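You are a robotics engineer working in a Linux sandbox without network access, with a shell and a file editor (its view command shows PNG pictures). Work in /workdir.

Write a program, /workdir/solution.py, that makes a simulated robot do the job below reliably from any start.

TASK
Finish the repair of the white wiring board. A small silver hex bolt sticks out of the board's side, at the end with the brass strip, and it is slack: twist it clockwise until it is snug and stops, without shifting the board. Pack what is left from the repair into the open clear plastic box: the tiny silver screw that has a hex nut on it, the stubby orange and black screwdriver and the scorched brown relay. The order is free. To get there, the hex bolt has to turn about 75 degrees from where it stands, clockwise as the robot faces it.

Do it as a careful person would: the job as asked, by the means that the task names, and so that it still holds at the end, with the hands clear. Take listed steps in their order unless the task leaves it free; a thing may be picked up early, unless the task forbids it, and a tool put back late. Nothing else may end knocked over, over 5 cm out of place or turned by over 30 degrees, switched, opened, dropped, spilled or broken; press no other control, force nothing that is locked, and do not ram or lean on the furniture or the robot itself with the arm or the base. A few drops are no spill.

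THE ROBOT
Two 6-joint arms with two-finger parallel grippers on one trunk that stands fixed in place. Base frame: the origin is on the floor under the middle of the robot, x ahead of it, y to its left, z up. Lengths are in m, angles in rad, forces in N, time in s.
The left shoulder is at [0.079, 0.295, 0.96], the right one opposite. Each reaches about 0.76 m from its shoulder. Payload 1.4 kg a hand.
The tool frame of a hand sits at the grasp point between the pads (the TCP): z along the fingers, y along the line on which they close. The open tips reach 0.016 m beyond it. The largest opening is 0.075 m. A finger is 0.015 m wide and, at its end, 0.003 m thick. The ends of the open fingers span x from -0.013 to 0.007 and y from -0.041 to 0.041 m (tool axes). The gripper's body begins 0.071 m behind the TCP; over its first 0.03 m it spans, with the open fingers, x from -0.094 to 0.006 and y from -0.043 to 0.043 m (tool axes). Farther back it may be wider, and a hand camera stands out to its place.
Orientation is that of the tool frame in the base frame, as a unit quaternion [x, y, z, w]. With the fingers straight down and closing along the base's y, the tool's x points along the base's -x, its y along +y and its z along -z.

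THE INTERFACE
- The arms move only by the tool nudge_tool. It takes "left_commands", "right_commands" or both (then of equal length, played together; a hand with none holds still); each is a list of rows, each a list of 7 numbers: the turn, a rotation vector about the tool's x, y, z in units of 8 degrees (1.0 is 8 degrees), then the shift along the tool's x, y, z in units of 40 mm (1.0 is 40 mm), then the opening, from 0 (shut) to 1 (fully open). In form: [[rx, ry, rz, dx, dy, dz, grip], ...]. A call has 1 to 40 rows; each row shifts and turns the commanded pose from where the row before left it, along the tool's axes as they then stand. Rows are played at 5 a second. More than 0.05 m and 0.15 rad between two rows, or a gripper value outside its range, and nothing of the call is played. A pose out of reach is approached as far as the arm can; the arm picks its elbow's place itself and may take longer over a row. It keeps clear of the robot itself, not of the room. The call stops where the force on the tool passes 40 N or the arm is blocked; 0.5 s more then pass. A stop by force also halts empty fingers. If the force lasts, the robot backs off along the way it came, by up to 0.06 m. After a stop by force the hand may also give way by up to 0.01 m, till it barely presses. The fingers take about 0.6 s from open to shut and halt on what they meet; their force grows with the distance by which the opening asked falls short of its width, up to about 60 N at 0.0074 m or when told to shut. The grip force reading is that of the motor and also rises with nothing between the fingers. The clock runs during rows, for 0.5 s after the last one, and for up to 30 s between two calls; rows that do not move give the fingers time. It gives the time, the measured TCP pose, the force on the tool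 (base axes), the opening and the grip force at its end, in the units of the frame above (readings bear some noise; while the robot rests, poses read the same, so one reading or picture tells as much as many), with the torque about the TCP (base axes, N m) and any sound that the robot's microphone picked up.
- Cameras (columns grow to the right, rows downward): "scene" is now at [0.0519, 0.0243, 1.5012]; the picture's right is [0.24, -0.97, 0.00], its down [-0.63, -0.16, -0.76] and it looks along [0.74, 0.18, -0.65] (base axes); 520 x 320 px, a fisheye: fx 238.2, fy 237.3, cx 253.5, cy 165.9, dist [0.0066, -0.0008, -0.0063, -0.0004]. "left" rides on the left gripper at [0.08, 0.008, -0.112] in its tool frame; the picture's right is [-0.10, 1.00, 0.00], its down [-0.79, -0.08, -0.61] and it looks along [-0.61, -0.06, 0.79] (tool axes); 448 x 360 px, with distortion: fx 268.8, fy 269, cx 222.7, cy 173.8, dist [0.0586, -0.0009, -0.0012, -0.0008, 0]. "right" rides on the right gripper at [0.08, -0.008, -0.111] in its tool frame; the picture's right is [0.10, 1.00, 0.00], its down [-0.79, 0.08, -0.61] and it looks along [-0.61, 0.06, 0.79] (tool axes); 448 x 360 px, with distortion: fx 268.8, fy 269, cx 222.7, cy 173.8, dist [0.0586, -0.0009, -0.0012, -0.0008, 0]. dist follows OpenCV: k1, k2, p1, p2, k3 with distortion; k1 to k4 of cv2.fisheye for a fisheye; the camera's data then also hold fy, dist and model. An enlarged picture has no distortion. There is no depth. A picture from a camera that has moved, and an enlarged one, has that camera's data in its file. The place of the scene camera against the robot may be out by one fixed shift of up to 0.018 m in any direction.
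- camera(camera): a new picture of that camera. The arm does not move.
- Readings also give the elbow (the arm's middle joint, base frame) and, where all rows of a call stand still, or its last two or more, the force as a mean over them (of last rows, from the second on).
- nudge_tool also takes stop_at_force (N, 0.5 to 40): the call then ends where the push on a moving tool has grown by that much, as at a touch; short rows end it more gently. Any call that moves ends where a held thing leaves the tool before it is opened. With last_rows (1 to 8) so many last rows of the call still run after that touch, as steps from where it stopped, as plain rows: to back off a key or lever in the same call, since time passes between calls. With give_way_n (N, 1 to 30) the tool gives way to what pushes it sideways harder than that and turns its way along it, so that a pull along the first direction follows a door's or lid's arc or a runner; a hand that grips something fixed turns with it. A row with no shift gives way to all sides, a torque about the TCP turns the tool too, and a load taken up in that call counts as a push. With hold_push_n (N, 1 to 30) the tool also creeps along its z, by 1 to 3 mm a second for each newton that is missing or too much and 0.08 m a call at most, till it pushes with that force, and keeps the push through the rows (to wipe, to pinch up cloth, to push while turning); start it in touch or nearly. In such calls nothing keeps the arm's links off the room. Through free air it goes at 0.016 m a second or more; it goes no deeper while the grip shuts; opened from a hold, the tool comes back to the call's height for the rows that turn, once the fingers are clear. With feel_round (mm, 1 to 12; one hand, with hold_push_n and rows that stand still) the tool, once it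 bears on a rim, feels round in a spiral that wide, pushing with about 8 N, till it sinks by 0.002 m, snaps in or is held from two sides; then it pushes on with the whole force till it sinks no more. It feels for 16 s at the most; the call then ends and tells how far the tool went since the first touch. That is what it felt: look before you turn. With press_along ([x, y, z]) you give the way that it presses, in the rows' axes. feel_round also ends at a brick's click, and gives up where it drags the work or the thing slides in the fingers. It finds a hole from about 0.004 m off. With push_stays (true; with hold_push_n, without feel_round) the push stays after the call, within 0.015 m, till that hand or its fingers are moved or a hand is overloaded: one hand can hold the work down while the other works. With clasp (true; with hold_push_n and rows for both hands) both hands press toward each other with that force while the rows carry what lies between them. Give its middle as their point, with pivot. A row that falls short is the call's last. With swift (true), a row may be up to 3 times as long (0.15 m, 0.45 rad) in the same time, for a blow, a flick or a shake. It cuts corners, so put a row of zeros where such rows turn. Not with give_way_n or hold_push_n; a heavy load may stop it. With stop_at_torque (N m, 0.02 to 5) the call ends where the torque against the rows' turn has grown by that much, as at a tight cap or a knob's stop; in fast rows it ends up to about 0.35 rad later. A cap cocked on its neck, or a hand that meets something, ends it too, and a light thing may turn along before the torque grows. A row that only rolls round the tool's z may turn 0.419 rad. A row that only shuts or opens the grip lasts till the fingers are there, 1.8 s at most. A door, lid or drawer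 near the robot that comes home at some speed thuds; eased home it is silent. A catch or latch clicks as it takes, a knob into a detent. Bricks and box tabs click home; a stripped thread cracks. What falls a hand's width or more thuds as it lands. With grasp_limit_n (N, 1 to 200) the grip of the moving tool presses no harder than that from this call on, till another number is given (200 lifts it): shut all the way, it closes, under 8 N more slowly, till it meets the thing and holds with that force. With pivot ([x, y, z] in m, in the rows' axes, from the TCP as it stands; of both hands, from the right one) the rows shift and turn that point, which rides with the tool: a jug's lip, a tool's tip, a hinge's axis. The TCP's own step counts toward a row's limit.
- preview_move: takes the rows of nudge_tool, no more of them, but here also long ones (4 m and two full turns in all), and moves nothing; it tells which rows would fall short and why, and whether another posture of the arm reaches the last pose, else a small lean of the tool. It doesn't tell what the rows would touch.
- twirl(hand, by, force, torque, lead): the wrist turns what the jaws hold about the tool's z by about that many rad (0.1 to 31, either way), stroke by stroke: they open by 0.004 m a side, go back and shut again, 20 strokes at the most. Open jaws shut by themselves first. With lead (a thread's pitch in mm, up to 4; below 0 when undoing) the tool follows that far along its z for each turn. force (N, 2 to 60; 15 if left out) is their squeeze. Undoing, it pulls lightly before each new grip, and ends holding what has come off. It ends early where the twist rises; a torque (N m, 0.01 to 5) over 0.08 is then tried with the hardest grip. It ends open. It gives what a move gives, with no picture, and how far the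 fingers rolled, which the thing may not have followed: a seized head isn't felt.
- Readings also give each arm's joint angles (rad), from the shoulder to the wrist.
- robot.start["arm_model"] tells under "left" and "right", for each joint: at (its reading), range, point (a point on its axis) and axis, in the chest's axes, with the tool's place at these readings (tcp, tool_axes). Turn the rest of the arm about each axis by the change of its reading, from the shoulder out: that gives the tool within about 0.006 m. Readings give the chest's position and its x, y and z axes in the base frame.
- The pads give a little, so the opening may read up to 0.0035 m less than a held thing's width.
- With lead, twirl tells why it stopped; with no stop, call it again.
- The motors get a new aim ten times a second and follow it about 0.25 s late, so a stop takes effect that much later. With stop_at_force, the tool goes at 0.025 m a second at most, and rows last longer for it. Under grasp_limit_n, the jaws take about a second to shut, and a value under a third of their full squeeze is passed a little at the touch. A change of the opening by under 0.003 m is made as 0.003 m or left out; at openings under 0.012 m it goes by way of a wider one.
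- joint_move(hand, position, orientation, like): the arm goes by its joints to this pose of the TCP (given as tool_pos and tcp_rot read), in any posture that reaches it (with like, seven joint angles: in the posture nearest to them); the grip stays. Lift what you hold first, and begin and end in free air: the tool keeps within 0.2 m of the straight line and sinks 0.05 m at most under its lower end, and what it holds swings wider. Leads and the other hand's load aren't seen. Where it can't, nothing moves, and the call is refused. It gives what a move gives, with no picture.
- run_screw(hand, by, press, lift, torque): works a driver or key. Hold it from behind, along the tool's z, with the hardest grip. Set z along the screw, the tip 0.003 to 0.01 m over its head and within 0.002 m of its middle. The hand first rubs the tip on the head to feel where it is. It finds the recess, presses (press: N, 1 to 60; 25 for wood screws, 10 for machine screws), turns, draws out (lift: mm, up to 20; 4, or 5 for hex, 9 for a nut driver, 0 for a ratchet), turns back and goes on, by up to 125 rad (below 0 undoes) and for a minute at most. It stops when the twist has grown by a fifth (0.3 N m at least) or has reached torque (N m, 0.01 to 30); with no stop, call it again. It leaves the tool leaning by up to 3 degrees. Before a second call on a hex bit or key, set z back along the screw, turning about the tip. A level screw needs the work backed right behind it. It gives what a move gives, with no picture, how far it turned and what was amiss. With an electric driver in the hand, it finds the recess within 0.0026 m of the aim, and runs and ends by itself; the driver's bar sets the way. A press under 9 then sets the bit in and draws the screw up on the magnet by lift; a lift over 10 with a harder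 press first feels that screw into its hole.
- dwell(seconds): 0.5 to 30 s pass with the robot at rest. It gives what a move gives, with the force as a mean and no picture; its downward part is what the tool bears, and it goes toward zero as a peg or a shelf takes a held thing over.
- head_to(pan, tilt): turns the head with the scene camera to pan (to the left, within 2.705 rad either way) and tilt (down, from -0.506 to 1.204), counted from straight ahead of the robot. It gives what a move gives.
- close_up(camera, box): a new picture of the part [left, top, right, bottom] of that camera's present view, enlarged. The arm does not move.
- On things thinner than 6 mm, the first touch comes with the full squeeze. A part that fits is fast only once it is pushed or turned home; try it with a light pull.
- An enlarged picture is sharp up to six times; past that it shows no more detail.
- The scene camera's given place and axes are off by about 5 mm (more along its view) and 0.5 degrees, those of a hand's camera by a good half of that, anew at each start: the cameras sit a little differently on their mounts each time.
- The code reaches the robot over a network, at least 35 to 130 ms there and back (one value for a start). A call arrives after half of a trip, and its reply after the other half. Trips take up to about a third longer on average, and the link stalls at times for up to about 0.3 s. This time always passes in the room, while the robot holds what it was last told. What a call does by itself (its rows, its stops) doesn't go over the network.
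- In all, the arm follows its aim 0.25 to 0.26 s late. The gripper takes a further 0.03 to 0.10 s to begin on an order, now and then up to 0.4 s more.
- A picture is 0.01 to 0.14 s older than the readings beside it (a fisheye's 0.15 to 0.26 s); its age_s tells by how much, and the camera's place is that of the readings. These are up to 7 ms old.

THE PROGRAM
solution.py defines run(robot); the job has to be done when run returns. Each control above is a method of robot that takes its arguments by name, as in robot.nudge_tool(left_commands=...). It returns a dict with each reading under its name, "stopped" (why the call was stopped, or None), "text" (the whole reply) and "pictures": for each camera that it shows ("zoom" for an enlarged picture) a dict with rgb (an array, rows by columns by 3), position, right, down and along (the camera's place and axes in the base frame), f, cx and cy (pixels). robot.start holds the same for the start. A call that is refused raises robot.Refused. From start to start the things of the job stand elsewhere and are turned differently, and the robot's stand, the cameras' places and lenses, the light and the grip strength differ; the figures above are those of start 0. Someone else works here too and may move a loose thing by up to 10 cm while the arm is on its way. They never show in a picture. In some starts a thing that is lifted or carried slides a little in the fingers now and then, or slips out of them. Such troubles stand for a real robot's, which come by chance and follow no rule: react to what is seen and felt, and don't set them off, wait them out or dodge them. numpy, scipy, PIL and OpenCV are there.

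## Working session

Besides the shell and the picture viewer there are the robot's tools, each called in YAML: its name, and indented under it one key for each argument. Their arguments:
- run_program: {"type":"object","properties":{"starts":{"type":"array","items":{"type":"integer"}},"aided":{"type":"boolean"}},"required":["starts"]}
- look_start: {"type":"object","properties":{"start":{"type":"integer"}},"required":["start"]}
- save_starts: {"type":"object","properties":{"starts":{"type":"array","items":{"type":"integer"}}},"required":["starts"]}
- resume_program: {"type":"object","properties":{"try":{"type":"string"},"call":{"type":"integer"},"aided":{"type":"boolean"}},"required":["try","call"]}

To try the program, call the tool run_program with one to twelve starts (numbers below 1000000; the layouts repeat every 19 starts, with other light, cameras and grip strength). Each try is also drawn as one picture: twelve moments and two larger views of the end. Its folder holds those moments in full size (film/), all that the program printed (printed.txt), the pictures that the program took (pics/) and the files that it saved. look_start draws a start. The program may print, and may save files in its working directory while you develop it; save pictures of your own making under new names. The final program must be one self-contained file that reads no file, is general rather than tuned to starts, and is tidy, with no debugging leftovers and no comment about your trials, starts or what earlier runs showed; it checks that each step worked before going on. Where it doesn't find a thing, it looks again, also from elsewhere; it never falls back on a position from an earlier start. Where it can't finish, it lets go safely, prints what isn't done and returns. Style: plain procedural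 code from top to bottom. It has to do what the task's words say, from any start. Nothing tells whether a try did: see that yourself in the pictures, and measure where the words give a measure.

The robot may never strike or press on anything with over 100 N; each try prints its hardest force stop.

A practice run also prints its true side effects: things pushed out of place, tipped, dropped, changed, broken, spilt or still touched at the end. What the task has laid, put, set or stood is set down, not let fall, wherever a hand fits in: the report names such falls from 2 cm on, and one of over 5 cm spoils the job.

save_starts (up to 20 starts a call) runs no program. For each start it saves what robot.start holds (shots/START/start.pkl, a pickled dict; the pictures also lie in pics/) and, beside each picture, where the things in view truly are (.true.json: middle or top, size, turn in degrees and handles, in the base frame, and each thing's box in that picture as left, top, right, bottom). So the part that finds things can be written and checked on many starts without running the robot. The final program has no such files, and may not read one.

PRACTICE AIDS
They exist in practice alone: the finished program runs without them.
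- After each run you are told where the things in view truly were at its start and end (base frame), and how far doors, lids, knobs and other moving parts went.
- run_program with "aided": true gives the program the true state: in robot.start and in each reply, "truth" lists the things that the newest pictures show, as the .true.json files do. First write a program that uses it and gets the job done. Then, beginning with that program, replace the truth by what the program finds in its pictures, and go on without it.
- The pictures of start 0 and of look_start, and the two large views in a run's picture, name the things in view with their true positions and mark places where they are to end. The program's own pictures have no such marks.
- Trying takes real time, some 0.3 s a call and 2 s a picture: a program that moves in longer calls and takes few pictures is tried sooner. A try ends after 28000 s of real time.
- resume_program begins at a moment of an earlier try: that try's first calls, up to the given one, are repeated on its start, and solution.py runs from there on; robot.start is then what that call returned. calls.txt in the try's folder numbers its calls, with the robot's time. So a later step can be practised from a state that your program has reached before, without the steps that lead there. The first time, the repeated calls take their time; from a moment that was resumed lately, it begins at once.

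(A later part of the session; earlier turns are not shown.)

View /workdir/v/a.png

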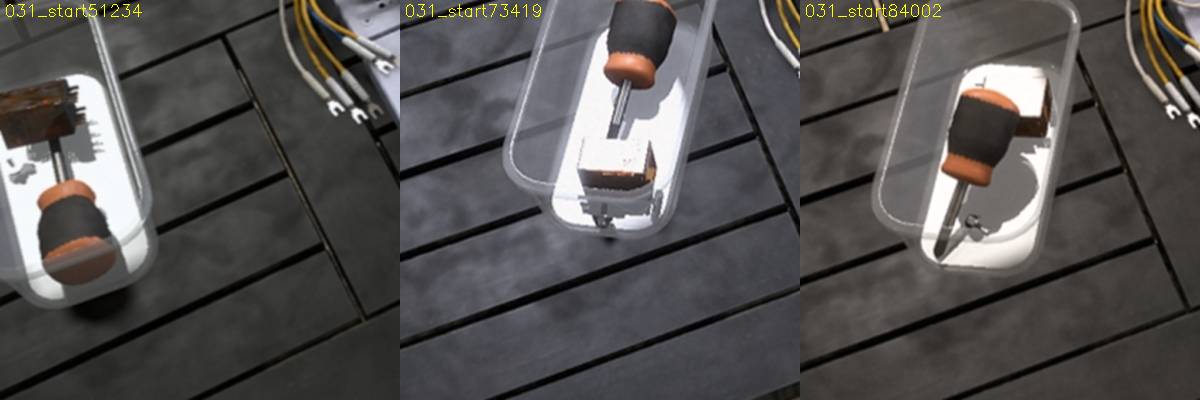

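```bash
cd /workdir; sed -n 1,620p solution.py
```

```text
"""Tighten the hex bolt of the wiring board and pack the leftovers into the clear box."""
import cv2
import numpy as np
from scipy import ndimage, optimize
from scipy.spatial.transform import Rotation

UP = np.array([0.0, 0.0, 1.0])
DOWNWARD = np.diag([-1.0, 1.0, -1.0])
SIDE = {"left": 1, "right": -1}
FULL_OPENING = 0.075
TIP = 0.016

# The arm: link lengths and radii, and the ranges of bearing, shoulder, elbow bend, wrist pitch, wrist yaw and roll.
UPPER_ARM, FOREARM, WRIST, FOREARM_RADIUS, WRIST_RADIUS = 0.264, 0.2522, 0.074, 0.06, 0.042
WRIST_IN_TOOL = np.array([-0.0435, 0.0, -0.1665])
JOINT_LOW = np.array([-2.5, -1.53, -1.0, -1.535, -1.535, -2.059])
JOINT_HIGH = np.array([2.5, 2.059, 2.81, 1.535, 1.535, 2.059])

# By how much a joint's command has to lead it against friction and sag: backward, forward, and at the most.
LEAD_BACK = np.array([-0.002, -0.014, -0.003, -0.005, -0.003, -0.003])
LEAD_FORTH = np.array([0.001, 0.008, 0.003, 0.002, 0.003, 0.003])
LEAD_MOST = np.array([0.012, 0.035, 0.035, 0.025, 0.015, 0.015])


class Failed(Exception):
    """A step did not work out."""


# ---------------------------------------------------------------- geometry

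def turn(vector):
    return Rotation.from_rotvec(vector).as_matrix()


def turn_vector(matrix):
    return Rotation.from_matrix(matrix).as_rotvec()


def heading(yaw):
    return np.array([np.cos(yaw), np.sin(yaw), 0.0])


def wrapped(angle, period, low):
    return (angle - low) % period + low


def attitude(yaw, pitch, slope):
    """Tool axes with the fingers leaning toward yaw by pitch and the closing line sloping by slope."""
    angles = np.stack(np.broadcast_arrays(yaw, slope, -np.asarray(pitch)), -1)
    return Rotation.from_euler("ZXY", angles).as_matrix() @ DOWNWARD


def shoulder(hand):
    return np.array([0.06, 0.3 * SIDE[hand], 0.96])


def joints_of(hand, pos, axes):
    """Joint angles for tool poses, and how far the two long links have to span."""
    wrist = pos + axes @ WRIST_IN_TOOL - shoulder(hand)
    bearing = np.arctan2(wrist[..., 1], wrist[..., 0])
    local = turn(-bearing[..., None] * UP) @ axes
    pitch = np.arctan2(local[..., 0, 2], local[..., 2, 2]) % (2 * np.pi)
    out = np.hypot(wrist[..., 0], wrist[..., 1]) - 0.02 - WRIST * np.sin(pitch)
    rise = wrist[..., 2] - WRIST * np.cos(pitch)
    span = np.hypot(out, rise)
    bend = np.arccos(np.clip((span ** 2 - UPPER_ARM ** 2 - FOREARM ** 2) / (2 * UPPER_ARM * FOREARM), -1, 1))
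    lean = np.arctan2(out, rise) - np.arctan2(FOREARM * np.sin(bend), UPPER_ARM + FOREARM * np.cos(bend))
    yaw = -np.arcsin(np.clip(local[..., 1, 2], -1, 1))
    roll = np.arctan2(local[..., 1, 0], local[..., 1, 1])
    return np.stack([bearing, lean, bend + 0.24, pitch - lean - bend - 0.24, yaw, roll], -1), span


def poses_of(hand, joints):
    """Tool poses for rows of joint angles."""
    bearing, lean, elbow, wrist, yaw, roll = joints.T
    fore, pitch = lean + elbow - 0.24, lean + elbow + wrist
    out = 0.02 + UPPER_ARM * np.sin(lean) + FOREARM * np.sin(fore) + WRIST * np.sin(pitch)
    rise = UPPER_ARM * np.cos(lean) + FOREARM * np.cos(fore) + WRIST * np.cos(pitch)
    axes = turn(bearing[:, None] * UP) @ Rotation.from_euler("YXZ", np.c_[pitch, yaw, roll]).as_matrix()
    pos = shoulder(hand) + np.c_[out * np.cos(bearing), out * np.sin(bearing), rise] - axes @ WRIST_IN_TOOL
    return pos, axes


# ---------------------------------------------------------------- moving

def read_pose(job, hand):
    reply = job["reply"]
    return np.array(reply[hand + "_tool_pos"]), Rotation.from_quat(reply[hand + "_tcp_rot"]).as_matrix()


def true_pose(job, hand):
    """The tool's pose in the frame of the table map, by the error that was last measured."""
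    pos, axes = read_pose(job, hand)
    shift, twist = job["error"][hand]
    return pos + shift, axes @ twist


def as_read(job, hand, pos, axes):
    """What the arm has to read for the tool to be truly at this pose."""
    shift, twist = job["error"][hand]
    return pos - shift, axes @ twist.T


def steer(job, hand, poses, step, rest=0, **options):
    """Leads the hand's command through these poses, lets it rest for some rows, and keeps track of it."""
    pos, axes = job["command"][hand]
    grip = job["opening"][hand] / FULL_OPENING
    rows = []
    for goal, goal_axes in poses:
        twist = turn_vector(axes.T @ goal_axes)
        count = int(max(np.linalg.norm(goal - pos) / step, np.linalg.norm(twist) / (3 * step))) + 1
        for i in range(count):
            shift = (axes @ turn(twist * i / count)).T @ (goal - pos) / count
            rows.append([*(twist / count / np.radians(8)).tolist(), *(shift / 0.04).tolist(), grip])
        pos, axes = goal, goal_axes
    rows += [[0, 0, 0, 0, 0, 0, grip]] * rest
    job["command"][hand] = pos, axes
    for first in range(0, len(rows), 40):
        job["reply"] = reply = job["robot"].nudge_tool(**{hand + "_commands": rows[first:first + 40]}, **options)
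        fell_short = any("out of reach" in key for key in reply)
        if reply["stopped"] or fell_short:
            job["command"][hand] = read_pose(job, hand)
        if reply["stopped"] or fell_short and rows[first + 40:]:
            raise Failed("the %s hand was stopped: %s" % (hand, reply["stopped"] or "out of reach"))


def move(job, hand, pos, axes, within=0.003, tries=3, step=0.02):
    """Goes straight to a true pose, with each joint's command leading it by what its friction takes."""
    goal, goal_axes = as_read(job, hand, pos, axes)
    wanted = joints_of(hand, goal, goal_axes)[0]
    for _ in range(tries):
        now = joints_of(hand, *read_pose(job, hand))[0]
        lead = np.clip(joints_of(hand, *job["command"][hand])[0] - now, -LEAD_MOST, LEAD_MOST)
        lead = np.where(wanted - now > 0.004, np.maximum(lead, LEAD_FORTH), lead)
        lead = np.where(wanted - now < -0.004, np.minimum(lead, LEAD_BACK), lead)
        steer(job, hand, zip(*poses_of(hand, (wanted + lead)[None])), step, rest=3)
        at, at_axes = read_pose(job, hand)
        if np.linalg.norm(at - goal) < within and np.linalg.norm(turn_vector(at_axes.T @ goal_axes)) < 0.04:
            break


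def set_opening(job, hand, width, **options):
    """Opens or shuts the fingers; gives the opening that they reach."""
    job["opening"][hand] = float(np.clip(width, 0, FULL_OPENING))
    steer(job, hand, [], 0, rest=2, **options)
    return job["reply"][hand + "_grip_width"]


# ---------------------------------------------------------------- keeping clear

# A finger's outline: height along the tool's z, the x of its sloping edge, and its thickness.
FINGER = [(0.016, -0.004, 0.003), (0.006, -0.014, 0.0045), (-0.004, -0.023, 0.006), (-0.014, -0.033, 0.0075),
          (-0.024, -0.043, 0.012), (-0.033, -0.052, 0.015), (-0.042, -0.065, 0.017), (-0.055, -0.09, 0.021),
          (-0.07, -0.094, 0.021)]
PLATE = (np.array([0.0, 0.0, 0.825]), 0.0, np.array([0.16, 0.42, 0.025]))
BOX_HALF, BOX_HEIGHT, BOX_CORNER = np.array([0.081, 0.045]), 0.061, 0.024
BOX_FLOOR_HALF, BOX_LIP, BOX_BOTTOM = np.array([0.069, 0.033]), 0.005, 0.003
TABLE, CLUTTER_HEIGHT = 0.705, 0.06
NO_LOAD = np.zeros((0, 3))
MAP_CORNER, MAP_CELL, MAP_SHAPE = np.array([0.05, -0.65]), 0.001, (1050, 1500)


def finger_points(opening):
    return np.array([[x, side * (opening / 2 + thick), z] for z, back, thick in FINGER
                     for x in (0.006, back / 2, back) for side in (-1, 1)])


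def body_points(hand):
    """Points on the gripper's body, the camera and its boom."""
    body = [[x, y, z] for x in (-0.094, -0.044, 0.006) for y in (-0.043, 0.0, 0.043) for z in (-0.075, -0.1)]
    camera = [[0.088 + x, 0.009 * SIDE[hand] + y, -0.122 + z] for y in (-0.015, 0.015)
              for x, z in ((-0.019, 0), (0.019, 0), (0, -0.019), (0, 0.019))]
    boom = [[x, 0.005 * SIDE[hand], -0.113] for x in (0.015, 0.035, 0.055)]
    motor = [[-0.0435 + x, y, -0.17] for x, y in ((-0.035, 0), (0.035, 0), (0, -0.035), (0, 0.035))]
    return np.array(body + camera + boom + motor)


def placed(points, pos, axes):
    return pos[..., None, :] + points @ np.swapaxes(axes, -1, -2)


def laid(points, places):
    """Points of a thing for rows of places (x, y, yaw) on the table."""
    return placed(points, np.insert(places[:, :2], 2, TABLE, 1), turn(places[:, 2:3] * UP))


def cuboid(xs, ys, zs):
    return np.array([[x, y, z] for x in xs for y in ys for z in zs])


def corners_of(block):
    """The corners of an upright block, which is given by its centre, its yaw and its half sizes."""
    centre, yaw, half = block
    return centre + (half * cuboid((-1, 1), (-1, 1), (-1, 1))) @ turn(-yaw * UP)


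def outside(*gaps):
    """Signed distance from a solid, given the signed gaps along its square axes."""
    return np.sqrt(sum(np.maximum(gap, 0) ** 2 for gap in gaps)) + np.minimum(np.maximum.reduce(gaps), 0)


def block_distance(points, block):
    centre, yaw, half = block
    x, y, z = (points[..., i] - centre[i] for i in range(3))
    along, across = x * np.cos(yaw) + y * np.sin(yaw), y * np.cos(yaw) - x * np.sin(yaw)
    return outside(np.abs(along) - half[0], np.abs(across) - half[1], np.abs(z) - half[2])


def board_blocks(job):
    """The table, the board, its brass strip and its fittings, as seen from the bolt's head."""
    head, yaw = job["board"]
    spans = [((0.02, 1.0), (-0.45, 1.2), (-0.06, -0.009)), ((0.0175, 0.42), (-0.23, 0.02), (-0.009, 0.009)),
             ((0.032, 0.048), (-0.23, 0.012), (0, 0.023)), ((0.055, 0.42), (-0.23, -0.01), (0, 0.04)),
             ((0.055, 0.42), (-0.22, -0.038), (0, 0.076)), ((0.16, 0.38), (0, 0.06), (0, 0.035))]
    return [(head + turn(yaw * UP) @ np.mean(span, 1), yaw, np.diff(span)[:, 0] / 2) for span in spans]


def bolt_block(job):
    head, yaw = job["board"]
    return head + 0.008 * heading(yaw), yaw, np.array([0.01, 0.006, 0.006])


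def box_block(job):
    centre, yaw = job["box"]
    return centre + UP * BOX_HEIGHT / 2, yaw, np.append(BOX_HALF, BOX_HEIGHT / 2)


def blocks_of(thing):
    """A block round each part of a thing."""
    spans = [(points.min(0), points.max(0)) for points, _ in thing["shape"]]
    return [(laid((low + high)[None] / 2, thing["place"][None])[0, 0], thing["place"][2], (high - low) / 2)
            for low, high in spans]


def known_blocks(job, but=None):
    things = [block for name, thing in job["things"].items() if name != but for block in blocks_of(thing)]
    return board_blocks(job) + [bolt_block(job), box_block(job)] + things if "box" in job else []


def map_cells(points):
    cells = np.clip(np.round((points[..., :2] - MAP_CORNER) / MAP_CELL).astype(int), 0, np.array(MAP_SHAPE) - 1)
    return cells[..., 0], cells[..., 1]


def room_distance(job, hand, points, blocks):
    """Distance of points from the blocks, the robot's own plate and the other things on the table."""
    low, high = points.reshape(-1, 3).min(0), points.reshape(-1, 3).max(0)
    gaps = [block_distance(points, block) for block in blocks
            if np.linalg.norm(block[0] - np.clip(block[0], low, high)) < np.linalg.norm(block[2]) + 0.05]
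    gaps.append(block_distance(points - job["error"][hand][0], PLATE))
    beside = job["clutter"][map_cells(points)]
    gaps.append(outside(beside, points[..., 2] - TABLE - CLUTTER_HEIGHT - np.clip(-beside, 0, CLUTTER_HEIGHT)))
    return np.minimum.reduce(gaps).min(-1)


def pit_distance(job, points):
    """Distance of points from the walls of the box, for points that belong inside or above it."""
    centre, yaw = job["box"]
    local = (points - centre) @ turn(yaw * UP)
    rise = np.clip(local[..., 2:] / BOX_HEIGHT, 0, 1)
    gaps = np.abs(local[..., :2]) - BOX_FLOOR_HALF - rise * (BOX_HALF - BOX_LIP - BOX_FLOOR_HALF) + 0.015
    return outside(0.015 - outside(gaps[..., 0], gaps[..., 1]), local[..., 2] - BOX_HEIGHT)


def shortfall(value, wanted):
    """Zero where the value is as large as wanted, one where it is zero, and growing fast beyond."""
    return np.maximum(1 - value / wanted, 0) ** 2


def arm_cost(job, hand, pos, axes):
    """Grows as true poses come near the ends of the arm's reach and joints, or bring the wrist to the plate."""
    pos, axes = as_read(job, hand, pos, axes)
    joints, span = joints_of(hand, pos, axes)
    slack, room = UPPER_ARM + FOREARM - span, np.minimum(joints - JOINT_LOW, JOINT_HIGH - joints).min(-1)
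    wrist, bearing, pitch = pos + axes @ WRIST_IN_TOOL, joints[..., 0], joints[..., 1:4].sum(-1)
    link = WRIST * np.stack([np.sin(pitch) * np.cos(bearing), np.sin(pitch) * np.sin(bearing), np.cos(pitch)], -1)
    gap = np.minimum(block_distance(wrist, PLATE) - WRIST_RADIUS, block_distance(wrist - link, PLATE) - FOREARM_RADIUS)
    return (0.5 * shortfall(slack, 0.03) + 4 * shortfall(slack, 0.004) + 4 * shortfall(room, 0.15)
            + 4 * shortfall(gap, 0.015))


def search(cost, low, high, rng, count=2500, rounds=7):
    """Finds a low value of cost(rows of parameters) by sampling ever closer round the best ones."""
    low, high = np.array(low, float), np.array(high, float)
    pool = rng.uniform(low, high, (count, len(low)))
    values = cost(pool)
    for i in range(rounds):
        best = np.argsort(values)[:max(24 >> i, 3)]
        spread = (high - low) * 0.12 * 0.68 ** i
        fresh = np.clip(rng.normal(pool[rng.choice(best, count // 6)], spread), low, high)
        pool, values = np.r_[pool[best], fresh], np.r_[values[best], cost(fresh)]
    return pool[values.argmin()], values.min()


def evolve(cost, bounds, rng):
    """Finds a low value of cost(rows of parameters) where there are many parameters."""
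    found = optimize.differential_evolution(lambda columns: cost(columns.T), bounds, strategy="randtobest1bin",
                                            maxiter=110, popsize=11, tol=0.003, recombination=0.85, seed=rng,
                                            polish=False, updating="deferred", vectorized=True)
    return found.x, found.fun


def plan_way(job, hand, pos, axes):
    """Read poses of a bowed way in joint space to a true pose, clear of everything known; short ways bow less."""
    first, last = joints_of(hand, *read_pose(job, hand))[0], joints_of(hand, *as_read(job, hand, pos, axes))[0]
    points = np.r_[finger_points(job["opening"][hand]), body_points(hand), job["load"][hand]]
    blocks = known_blocks(job)
    shift, twist = job["error"][hand]
    waves, stiffness = np.arange(1, 8), 1 + 6 / (0.01 + (last - first) @ (last - first))

    def way(bows, count):
        phase = np.linspace(0, np.pi, count)[:, None]
        shapes = np.sin(phase) * np.sin(waves * phase) / waves ** 1.5
        return first + (0.5 - 0.5 * np.cos(phase)) * (last - first) + shapes @ bows.reshape(-1, 6), shapes

    def judge(joints):
        at, at_axes = poses_of(hand, joints)
        gap = room_distance(job, hand, placed(points, at + shift, at_axes @ twist), blocks)
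        return gap, arm_cost(job, hand, at + shift, at_axes @ twist)

    def cost(bows):
        joints, shapes = way(bows, 44)
        gap, strain = judge((joints + 0.003 * np.eye(7, 6, -1)[:, None]).reshape(-1, 6))
        parts = (shortfall(gap, 0.035) + 4 * shortfall(gap, 0.013) + strain).reshape(7, -1)
        total = 1 + parts[0].sum() + stiffness * bows @ bows
        return np.log(total), ((shapes.T @ (parts[1:] - parts[0]).T).ravel() / 0.003 + 2 * stiffness * bows) / total

    for retries in range(25):
        bows = job["rng"].normal(0, min(0.15 * retries, 0.6), 6 * len(waves))
        bows = optimize.minimize(cost, bows, jac=True, method="L-BFGS-B", options={"maxfun": 120, "ftol": 3e-4}).x
        joints = way(bows, 400)[0]
        gap, strain = judge(joints)
        if gap.min() > min(gap[0], gap[-1], 0.012) - 0.003 and strain.max() < max(strain[0], strain[-1]) + 2:
            return poses_of(hand, joints)
    raise Failed("no clear way for the %s hand" % hand)


def travel(job, hand, pos, axes, step=0.03):
    """Takes the hand to a true pose round whatever is in the way."""
    at, at_axes = plan_way(job, hand, pos, axes)
    length = np.maximum(np.linalg.norm(np.diff(at, axis=0), axis=1),
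                        np.linalg.norm(turn_vector(at_axes[1:] @ at_axes[:-1].swapaxes(1, 2)), axis=1) / 3)
    ease = np.minimum(np.cumsum(length), np.cumsum(length[::-1])[::-1])
    count = np.cumsum(length / np.minimum(0.008 + 0.3 * ease, 0.8 * step))
    marks = np.r_[np.nonzero(np.diff(np.floor(count)))[0] + 1, -1]
    steer(job, hand, zip(at[marks], at_axes[marks]), step, rest=2)


# ---------------------------------------------------------------- pictures

# The outline of a finger's straight edge near its tip, as thickness and height.
FINGER_OUTLINE = np.array([[0.0, 0.002], [0.0, 0.0153], [0.0026, 0.016], [0.0075, -0.0105], [0.0135, -0.024]])


def view_of(picture):
    return {"rgb": picture["rgb"].astype(np.float32), "pos": np.array(picture["position"]), "f": picture["f"],
            "axes": np.c_[picture["right"], picture["down"], picture["along"]],
            "centre": np.array([picture["cx"], picture["cy"]])}


def posed(view, pos, axes):
    """The view of a hand's camera with the tool at this pose."""
    return {**view, "pos": pos + axes @ view["pos"], "axes": axes @ view["axes"]}


def project(view, points):
    local = (points - view["pos"]) @ view["axes"]
    return local[..., :2] / np.maximum(local[..., 2:], 0.001) * view["f"] + view["centre"]


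def rays(view, pixels):
    return np.insert((pixels - view["centre"]) / view["f"], 2, 1.0, -1) @ view["axes"].T


def on_level(view, pixels, height):
    """Where the rays of these pixels meet a level plane."""
    way = rays(view, pixels)
    return view["pos"] + way * (height - view["pos"][2]) / np.minimum(way[..., 2:], -0.01)


def spots_of(view, height=TABLE):
    """Where the ray of each pixel meets a level plane."""
    return on_level(view, np.moveaxis(np.indices(view["seen"].shape)[::-1], 0, -1), height)


def sample(image, pixels):
    flat = pixels.reshape(-1, pixels.shape[-2], 2).astype(np.float32)
    return cv2.remap(image, flat, None, cv2.INTER_LINEAR).reshape(pixels.shape[:-1] + image.shape[2:])


def blur(image, sigma):
    return cv2.GaussianBlur(image.astype(np.float32), (0, 0), sigma)


def disc(size):
    return cv2.getStructuringElement(cv2.MORPH_ELLIPSE, (size, size))


def grow(mask, size):
    return cv2.dilate(mask.astype(np.uint8), disc(size)) > 0


def covered(view, solids):
    """The part of a view that convex solids hide."""
    mask = np.zeros(view["rgb"].shape[:2], np.uint8)
    for solid in solids:
        cv2.fillConvexPoly(mask, cv2.convexHull(project(view, solid).astype(np.int32)), 1)
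    return mask > 0


def along_outline(corners, count):
    """Points along each side of a plane outline, and the unit vectors across it."""
    sides = np.diff(corners, axis=0)
    points = corners[:-1, None] + sides[:, None] * np.linspace(0.1, 0.9, count)[:, None]
    across = sides[:, ::-1] * [1, -1] / np.linalg.norm(sides, axis=1, keepdims=True)
    return points.reshape(-1, 2), np.repeat(across, count, 0)


def contrast(view, image, points, across):
    """How much a picture changes across each of these points."""
    change = sample(image, project(view, points + across)) - sample(image, project(view, points - across))
    return np.linalg.norm(change, axis=-1)


def take(job, camera, middle, width):
    """An enlarged picture round a pixel of the camera's present view."""
    size, span = ((520, 320), (width, width)) if camera == "scene" else ((448, 360), (width, 0.8 * width))
    corner = np.clip(np.array(middle) - np.array(span) / 2, 0, np.array(size) - span)
    box = np.round(np.r_[corner, corner + span]).astype(int).tolist()
    return view_of(job["robot"].close_up(camera=camera, box=box)["pictures"]["zoom"])


def look(job, hand, point=None, width=448):
    """A picture from a hand's camera, aimed at a point, and placed where the hand is believed to be."""
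    eye = posed(job["eye"][hand], *true_pose(job, hand))
    middle = eye["centre"] if point is None else project(eye, point)
    return {**take(job, hand, middle, width), "pos": eye["pos"], "axes": eye["axes"]}


def fit_mount(views, openings, rng):
    """How far a camera sits off its given place, from the finger tips in its pictures; and how sure that is."""
    flat, across = along_outline(FINGER_OUTLINE, 7)

    def cost(shifts, reach):
        total = 0
        for view, opening in zip(views, openings):
            image = blur(np.log(view["rgb"] + 20), 1500 * reach)
            for side in (-1, 1):
                points = np.c_[np.full(len(flat), 0.006), side * (flat[:, 0] + opening / 2), flat[:, 1]]
                step = np.c_[np.zeros(len(flat)), side * across[:, 0], across[:, 1]] * reach
                total += np.tanh(contrast(view, image, points - shifts[:, None], step) / 0.6).mean(1)
        return -total / (2 * len(views))

    rough = search(lambda shifts: cost(shifts, 0.0009), [-0.016] * 3, [0.016] * 3, rng, 12000)[0]
    shift, value = search(lambda shifts: cost(shifts, 0.0004), rough - 0.002, rough + 0.002, rng)
    return shift, -value


def park(job, hand):
    """Takes the hand to the robot's side, out of the scene camera's way."""
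    yaw = 2.0 * SIDE[hand]
    travel(job, hand, shoulder(hand) + 0.33 * heading(yaw) + 0.03 * UP, attitude(yaw, 0.0, 0.0), step=0.045)


def set_up_hand(job, hand):
    """Measures where a hand's camera sits against its finger tips, with the light room behind them."""
    start = job["robot"].start
    pos, axes = read_pose({"reply": start}, hand)
    eye = posed(view_of(start["pictures"][hand]), -axes.T @ pos, axes.T)
    for bearing in (0.2, 0.9, 1.6):
        yaw = bearing * SIDE[hand]
        travel(job, hand, shoulder(hand) + 0.38 * heading(yaw) + 0.1 * UP, attitude(yaw, 1.05, 0.0), step=0.045)
        views, openings = [], []
        for width in (0.07, 0.03):
            openings.append(set_opening(job, hand, width))
            views.append({**take(job, hand, (226, 150), 200), "pos": eye["pos"], "axes": eye["axes"]})
        shift, sureness = fit_mount(views, openings, job["rng"])
        if sureness > 0.6:
            job["eye"][hand] = {**eye, "pos": eye["pos"] + shift}
            return
    raise Failed("the %s camera does not show its finger tips" % hand)


# ---------------------------------------------------------------- seeing the bolt

HEAD_WIDTH, HEAD_FACE, HEAD_CHAMFER, HEAD_THICKNESS = 0.01, 0.0087, 0.0006, 0.004
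BOARD_SIDE, BOARD_LEFT, BOARD_THICKNESS = 0.0175, 0.02, 0.018
SIXTH = np.pi / 3


def clockwise(yaw, angles):
    """Unit vectors square to the bolt: level and to the left at angle zero, then round clockwise."""
    angles = np.asarray(angles)[..., None]
    return np.cos(angles) * heading(yaw + np.pi / 2) + np.sin(angles) * UP


def find_hexagon(view, guess, yaw, reach, rng):
    """The middle of the bolt's head near a guess, the angle of its flats, and how clearly all six of them show."""
    way = (guess - view["pos"]) / np.linalg.norm(guess - view["pos"])
    frame = np.array([clockwise(yaw, 0), clockwise(yaw, np.pi / 2), way])
    sides = np.repeat(np.arange(6) * SIXTH, 4)
    slant = np.tile([-0.45, -0.15, 0.15, 0.45], 6)[:, None]
    light = np.log(view["rgb"] + 20)
    tints = blur(light[..., 1:2] - light[..., ::2], 2.0)
    image = np.dstack([blur(light.mean(2), 1.0), 2 * tints])

    def ring(rows, width, sunk=0.0):
        middle = (guess + rows[:, :3] @ frame + heading(yaw) * (sunk - HEAD_THICKNESS / 2))[:, None]
        outline = clockwise(yaw, rows[:, 3:] + sides) + slant * clockwise(yaw, rows[:, 3:] + sides + np.pi / 2)
        return sample(image, project(view, middle + outline * width / 2))

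    def unlike(first, second, scale=0.25):
        return np.tanh(np.linalg.norm(first - second, axis=-1) / scale)

    def evenness(rows):
        core, inner, outer = (ring(rows, width) for width in (0.4 * HEAD_FACE, 0.8 * HEAD_FACE, 1.2 * HEAD_WIDTH))
        colour = core.mean(1, keepdims=True)
        greener = np.tanh((colour - outer)[..., 2] / 0.2)
        return (unlike(core, colour) + unlike(inner, colour) - unlike(outer, colour) - 0.3 * greener).mean(1)

    def edges(rows, gap):
        return np.array([unlike(ring(rows, width - gap, sunk), ring(rows, width + gap, sunk), 0.1 + 300 * gap)
                         for width, sunk in ((HEAD_FACE, 0.0), (HEAD_WIDTH, HEAD_CHAMFER))])

    def blurredness(rows, gap):
        inner = ring(rows, HEAD_FACE - 0.0005 - gap)
        return unlike(inner, inner.mean(1, keepdims=True)).mean(1) - edges(rows, gap).mean((0, 2))

    span = np.array([reach, reach, 0.012 + reach / 2, SIXTH])
    best = search(evenness, -span, span, rng, int(3000 + 2e7 * reach ** 2))[0]
    for gap, span in ((0.0005, [0.0015, 0.0015, 0.025, SIXTH / 2]), (0.00015, [0.0004, 0.0004, 0.007, 0.1])):
        best = search(lambda rows: blurredness(rows, gap), best - span, best + span, rng, 4000)[0]
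    inner = ring(best[None], 0.85 * HEAD_FACE)
    flats = np.sort(edges(best[None], 0.0005).max(0).reshape(6, -1).mean(1))
    return guess + best[:3] @ frame, best[3], flats[:3].mean() - unlike(inner, inner.mean(1)).mean()


def board_slope(view, head, yaw, rng):
    """The angle at which the board's lower edge shows beside the bolt."""
    image = blur(np.log(view["rgb"].mean(2) + 20), 1.2)
    lengths = np.linspace(-0.04, 0.012, 40)[:, None]

    def cost(rows):
        down = clockwise(yaw, rows[:, :1] - np.pi / 2)
        points = head + BOARD_SIDE * heading(yaw) + rows[:, 1:, None] * down + lengths * clockwise(yaw, rows[:, :1])
        above, below = (sample(image, project(view, points + down * gap)) for gap in (-0.0004, 0.0004))
        return -np.tanh(np.where(above * below > 0, above - below, 0)).mean(1)

    return search(cost, [-0.2, 0.004], [0.2, 0.014], rng)[0][0]


# ---------------------------------------------------------------- the table and the board

BOARD_SIZE = np.array([0.4, 0.25])


def level_view(eye, corner, shape, height=TABLE):
    """A camera that looks straight down from the eye and shows a level plane cell by cell, x down and y across."""
    return {"pos": eye, "axes": np.array([[0.0, 1, 0], [1, 0, 0], [0, 0, -1]]), "f": (eye[2] - height) / MAP_CELL,
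            "centre": (eye[:2] - corner)[::-1] / MAP_CELL, "rgb": np.zeros((*shape, 3), np.float32),
            "seen": np.zeros(shape, bool)}


def warp(image, view, onto):
    """An image of one view as another from the same place would show it."""
    def matrix(v):
        return np.array([[v["f"], 0, v["centre"][0]], [0, v["f"], v["centre"][1]], [0, 0, 1]]) @ v["axes"].T
    return cv2.warpPerspective(image.astype(np.float32), matrix(onto) @ np.linalg.inv(matrix(view)),
                               onto["seen"].shape[::-1])


def evened(top):
    """The view with the light evened out, so that the dark table top is a grey of brightness one all over."""
    rgb, seen = top["rgb"][::6, ::6], top["seen"][::6, ::6]
    grey, light = rgb.mean(2), np.log(rgb + 0.5)
    dull = seen & (np.ptp(rgb, axis=2) < 0.35 * grey + 4) & (grey > 6)
    if not dull.any():
        return {**top, "seen": np.zeros_like(top["seen"])}
    usual = np.median(light[dull & (grey < 1.6 * np.percentile(grey[dull], 35))], axis=0)
    level = np.zeros_like(light)
    for _ in range(4):
        weight = (dull & (np.abs((light - usual - level).mean(2)) < 0.4))[..., None].repeat(3, 2)
        level = blur(weight * (light - usual), 9) / (blur(weight, 9) + 0.01)
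    return {**top, "rgb": top["rgb"] / cv2.resize(np.exp(usual + level), top["seen"].shape[::-1])}


def stitch(views):
    """One view from above out of several from the same place, with the table at a brightness of one."""
    top = level_view(views[0]["pos"], MAP_CORNER, MAP_SHAPE)
    for view in views:
        rgb, seen = warp(view["rgb"], view, top), warp(np.ones(view["rgb"].shape[:2]), view, top) > 0.999
        both = seen & top["seen"] & (np.abs(rgb.mean(2) - 70) < 55)
        gain = np.median(top["rgb"][both].sum(1) / rgb[both].sum(1)) if both.sum() > 300 else 1.0
        top["rgb"][seen & ~top["seen"]] = gain * rgb[seen & ~top["seen"]]
        top["seen"] |= seen
    return evened(top)


def hues(rgb):
    """How warm each pixel is, and where between red (0) and yellow (1)."""
    red, green, blue = np.moveaxis(blur(rgb, 0.8), -1, 0)
    return (red - blue) / (red + blue + 0.3), (green - blue) / np.maximum(red - blue, 0.05)


def find_board(top, rng):
    """The board's place (its bolt's x and y, its yaw), and how far off the camera's height is by its size."""
    near, left = BOARD_SIDE, BOARD_LEFT
    far, right = near + BOARD_SIZE[0], left - BOARD_SIZE[1]
    flat, across = along_outline(np.array([[near, left], [near, right], [far, right], [far, left], [near, left]]), 25)
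    edge, outward = np.insert(flat, 2, BOARD_THICKNESS, 1), np.insert(across, 2, 0.0, 1)
    brass = np.linspace([0.04, 0.0, 0.03], [0.04, -0.21, 0.03], 10)
    rail = np.linspace([0.09, -0.045, 0.04], [0.26, -0.045, 0.04], 8)
    light = np.log(top["rgb"] + 0.3)
    warmth, hue = hues(top["rgb"])
    pale = (light[..., 2] > 1.0) & (warmth < 0.03)
    yellow = (warmth > 0.15) & (hue > 0.5) & grow(pale, 21)
    parts = [(blur(pale, 5), (edge - 0.009 * outward)[::2]), (blur(yellow, 5), brass),
             (blur(top["seen"] & (light[..., 2] < 0.7), 5), np.r_[(edge + 0.018 * outward)[25::3], rail])]

    def rough(places):
```

```bash
cd /workdir && grep -n -i -E "open\(|pickle|truth|debug|trial|earlier|start [0-9]|layout|TODO|imwrite|sleep|import " solution.py
```

```text
2:import cv2
3:import numpy as np
4:from scipy import ndimage, optimize
5:from scipy.spatial.transform import Rotation
1186:def plan_release(job, name, grip_axes, earlier=None):
1187:    """Where and how to set the held thing down in the box; an earlier plan is kept while it is nearly as good."""
1194:    return earlier if earlier is not None and cost(earlier)[0] < value + 0.05 else row[None]
```

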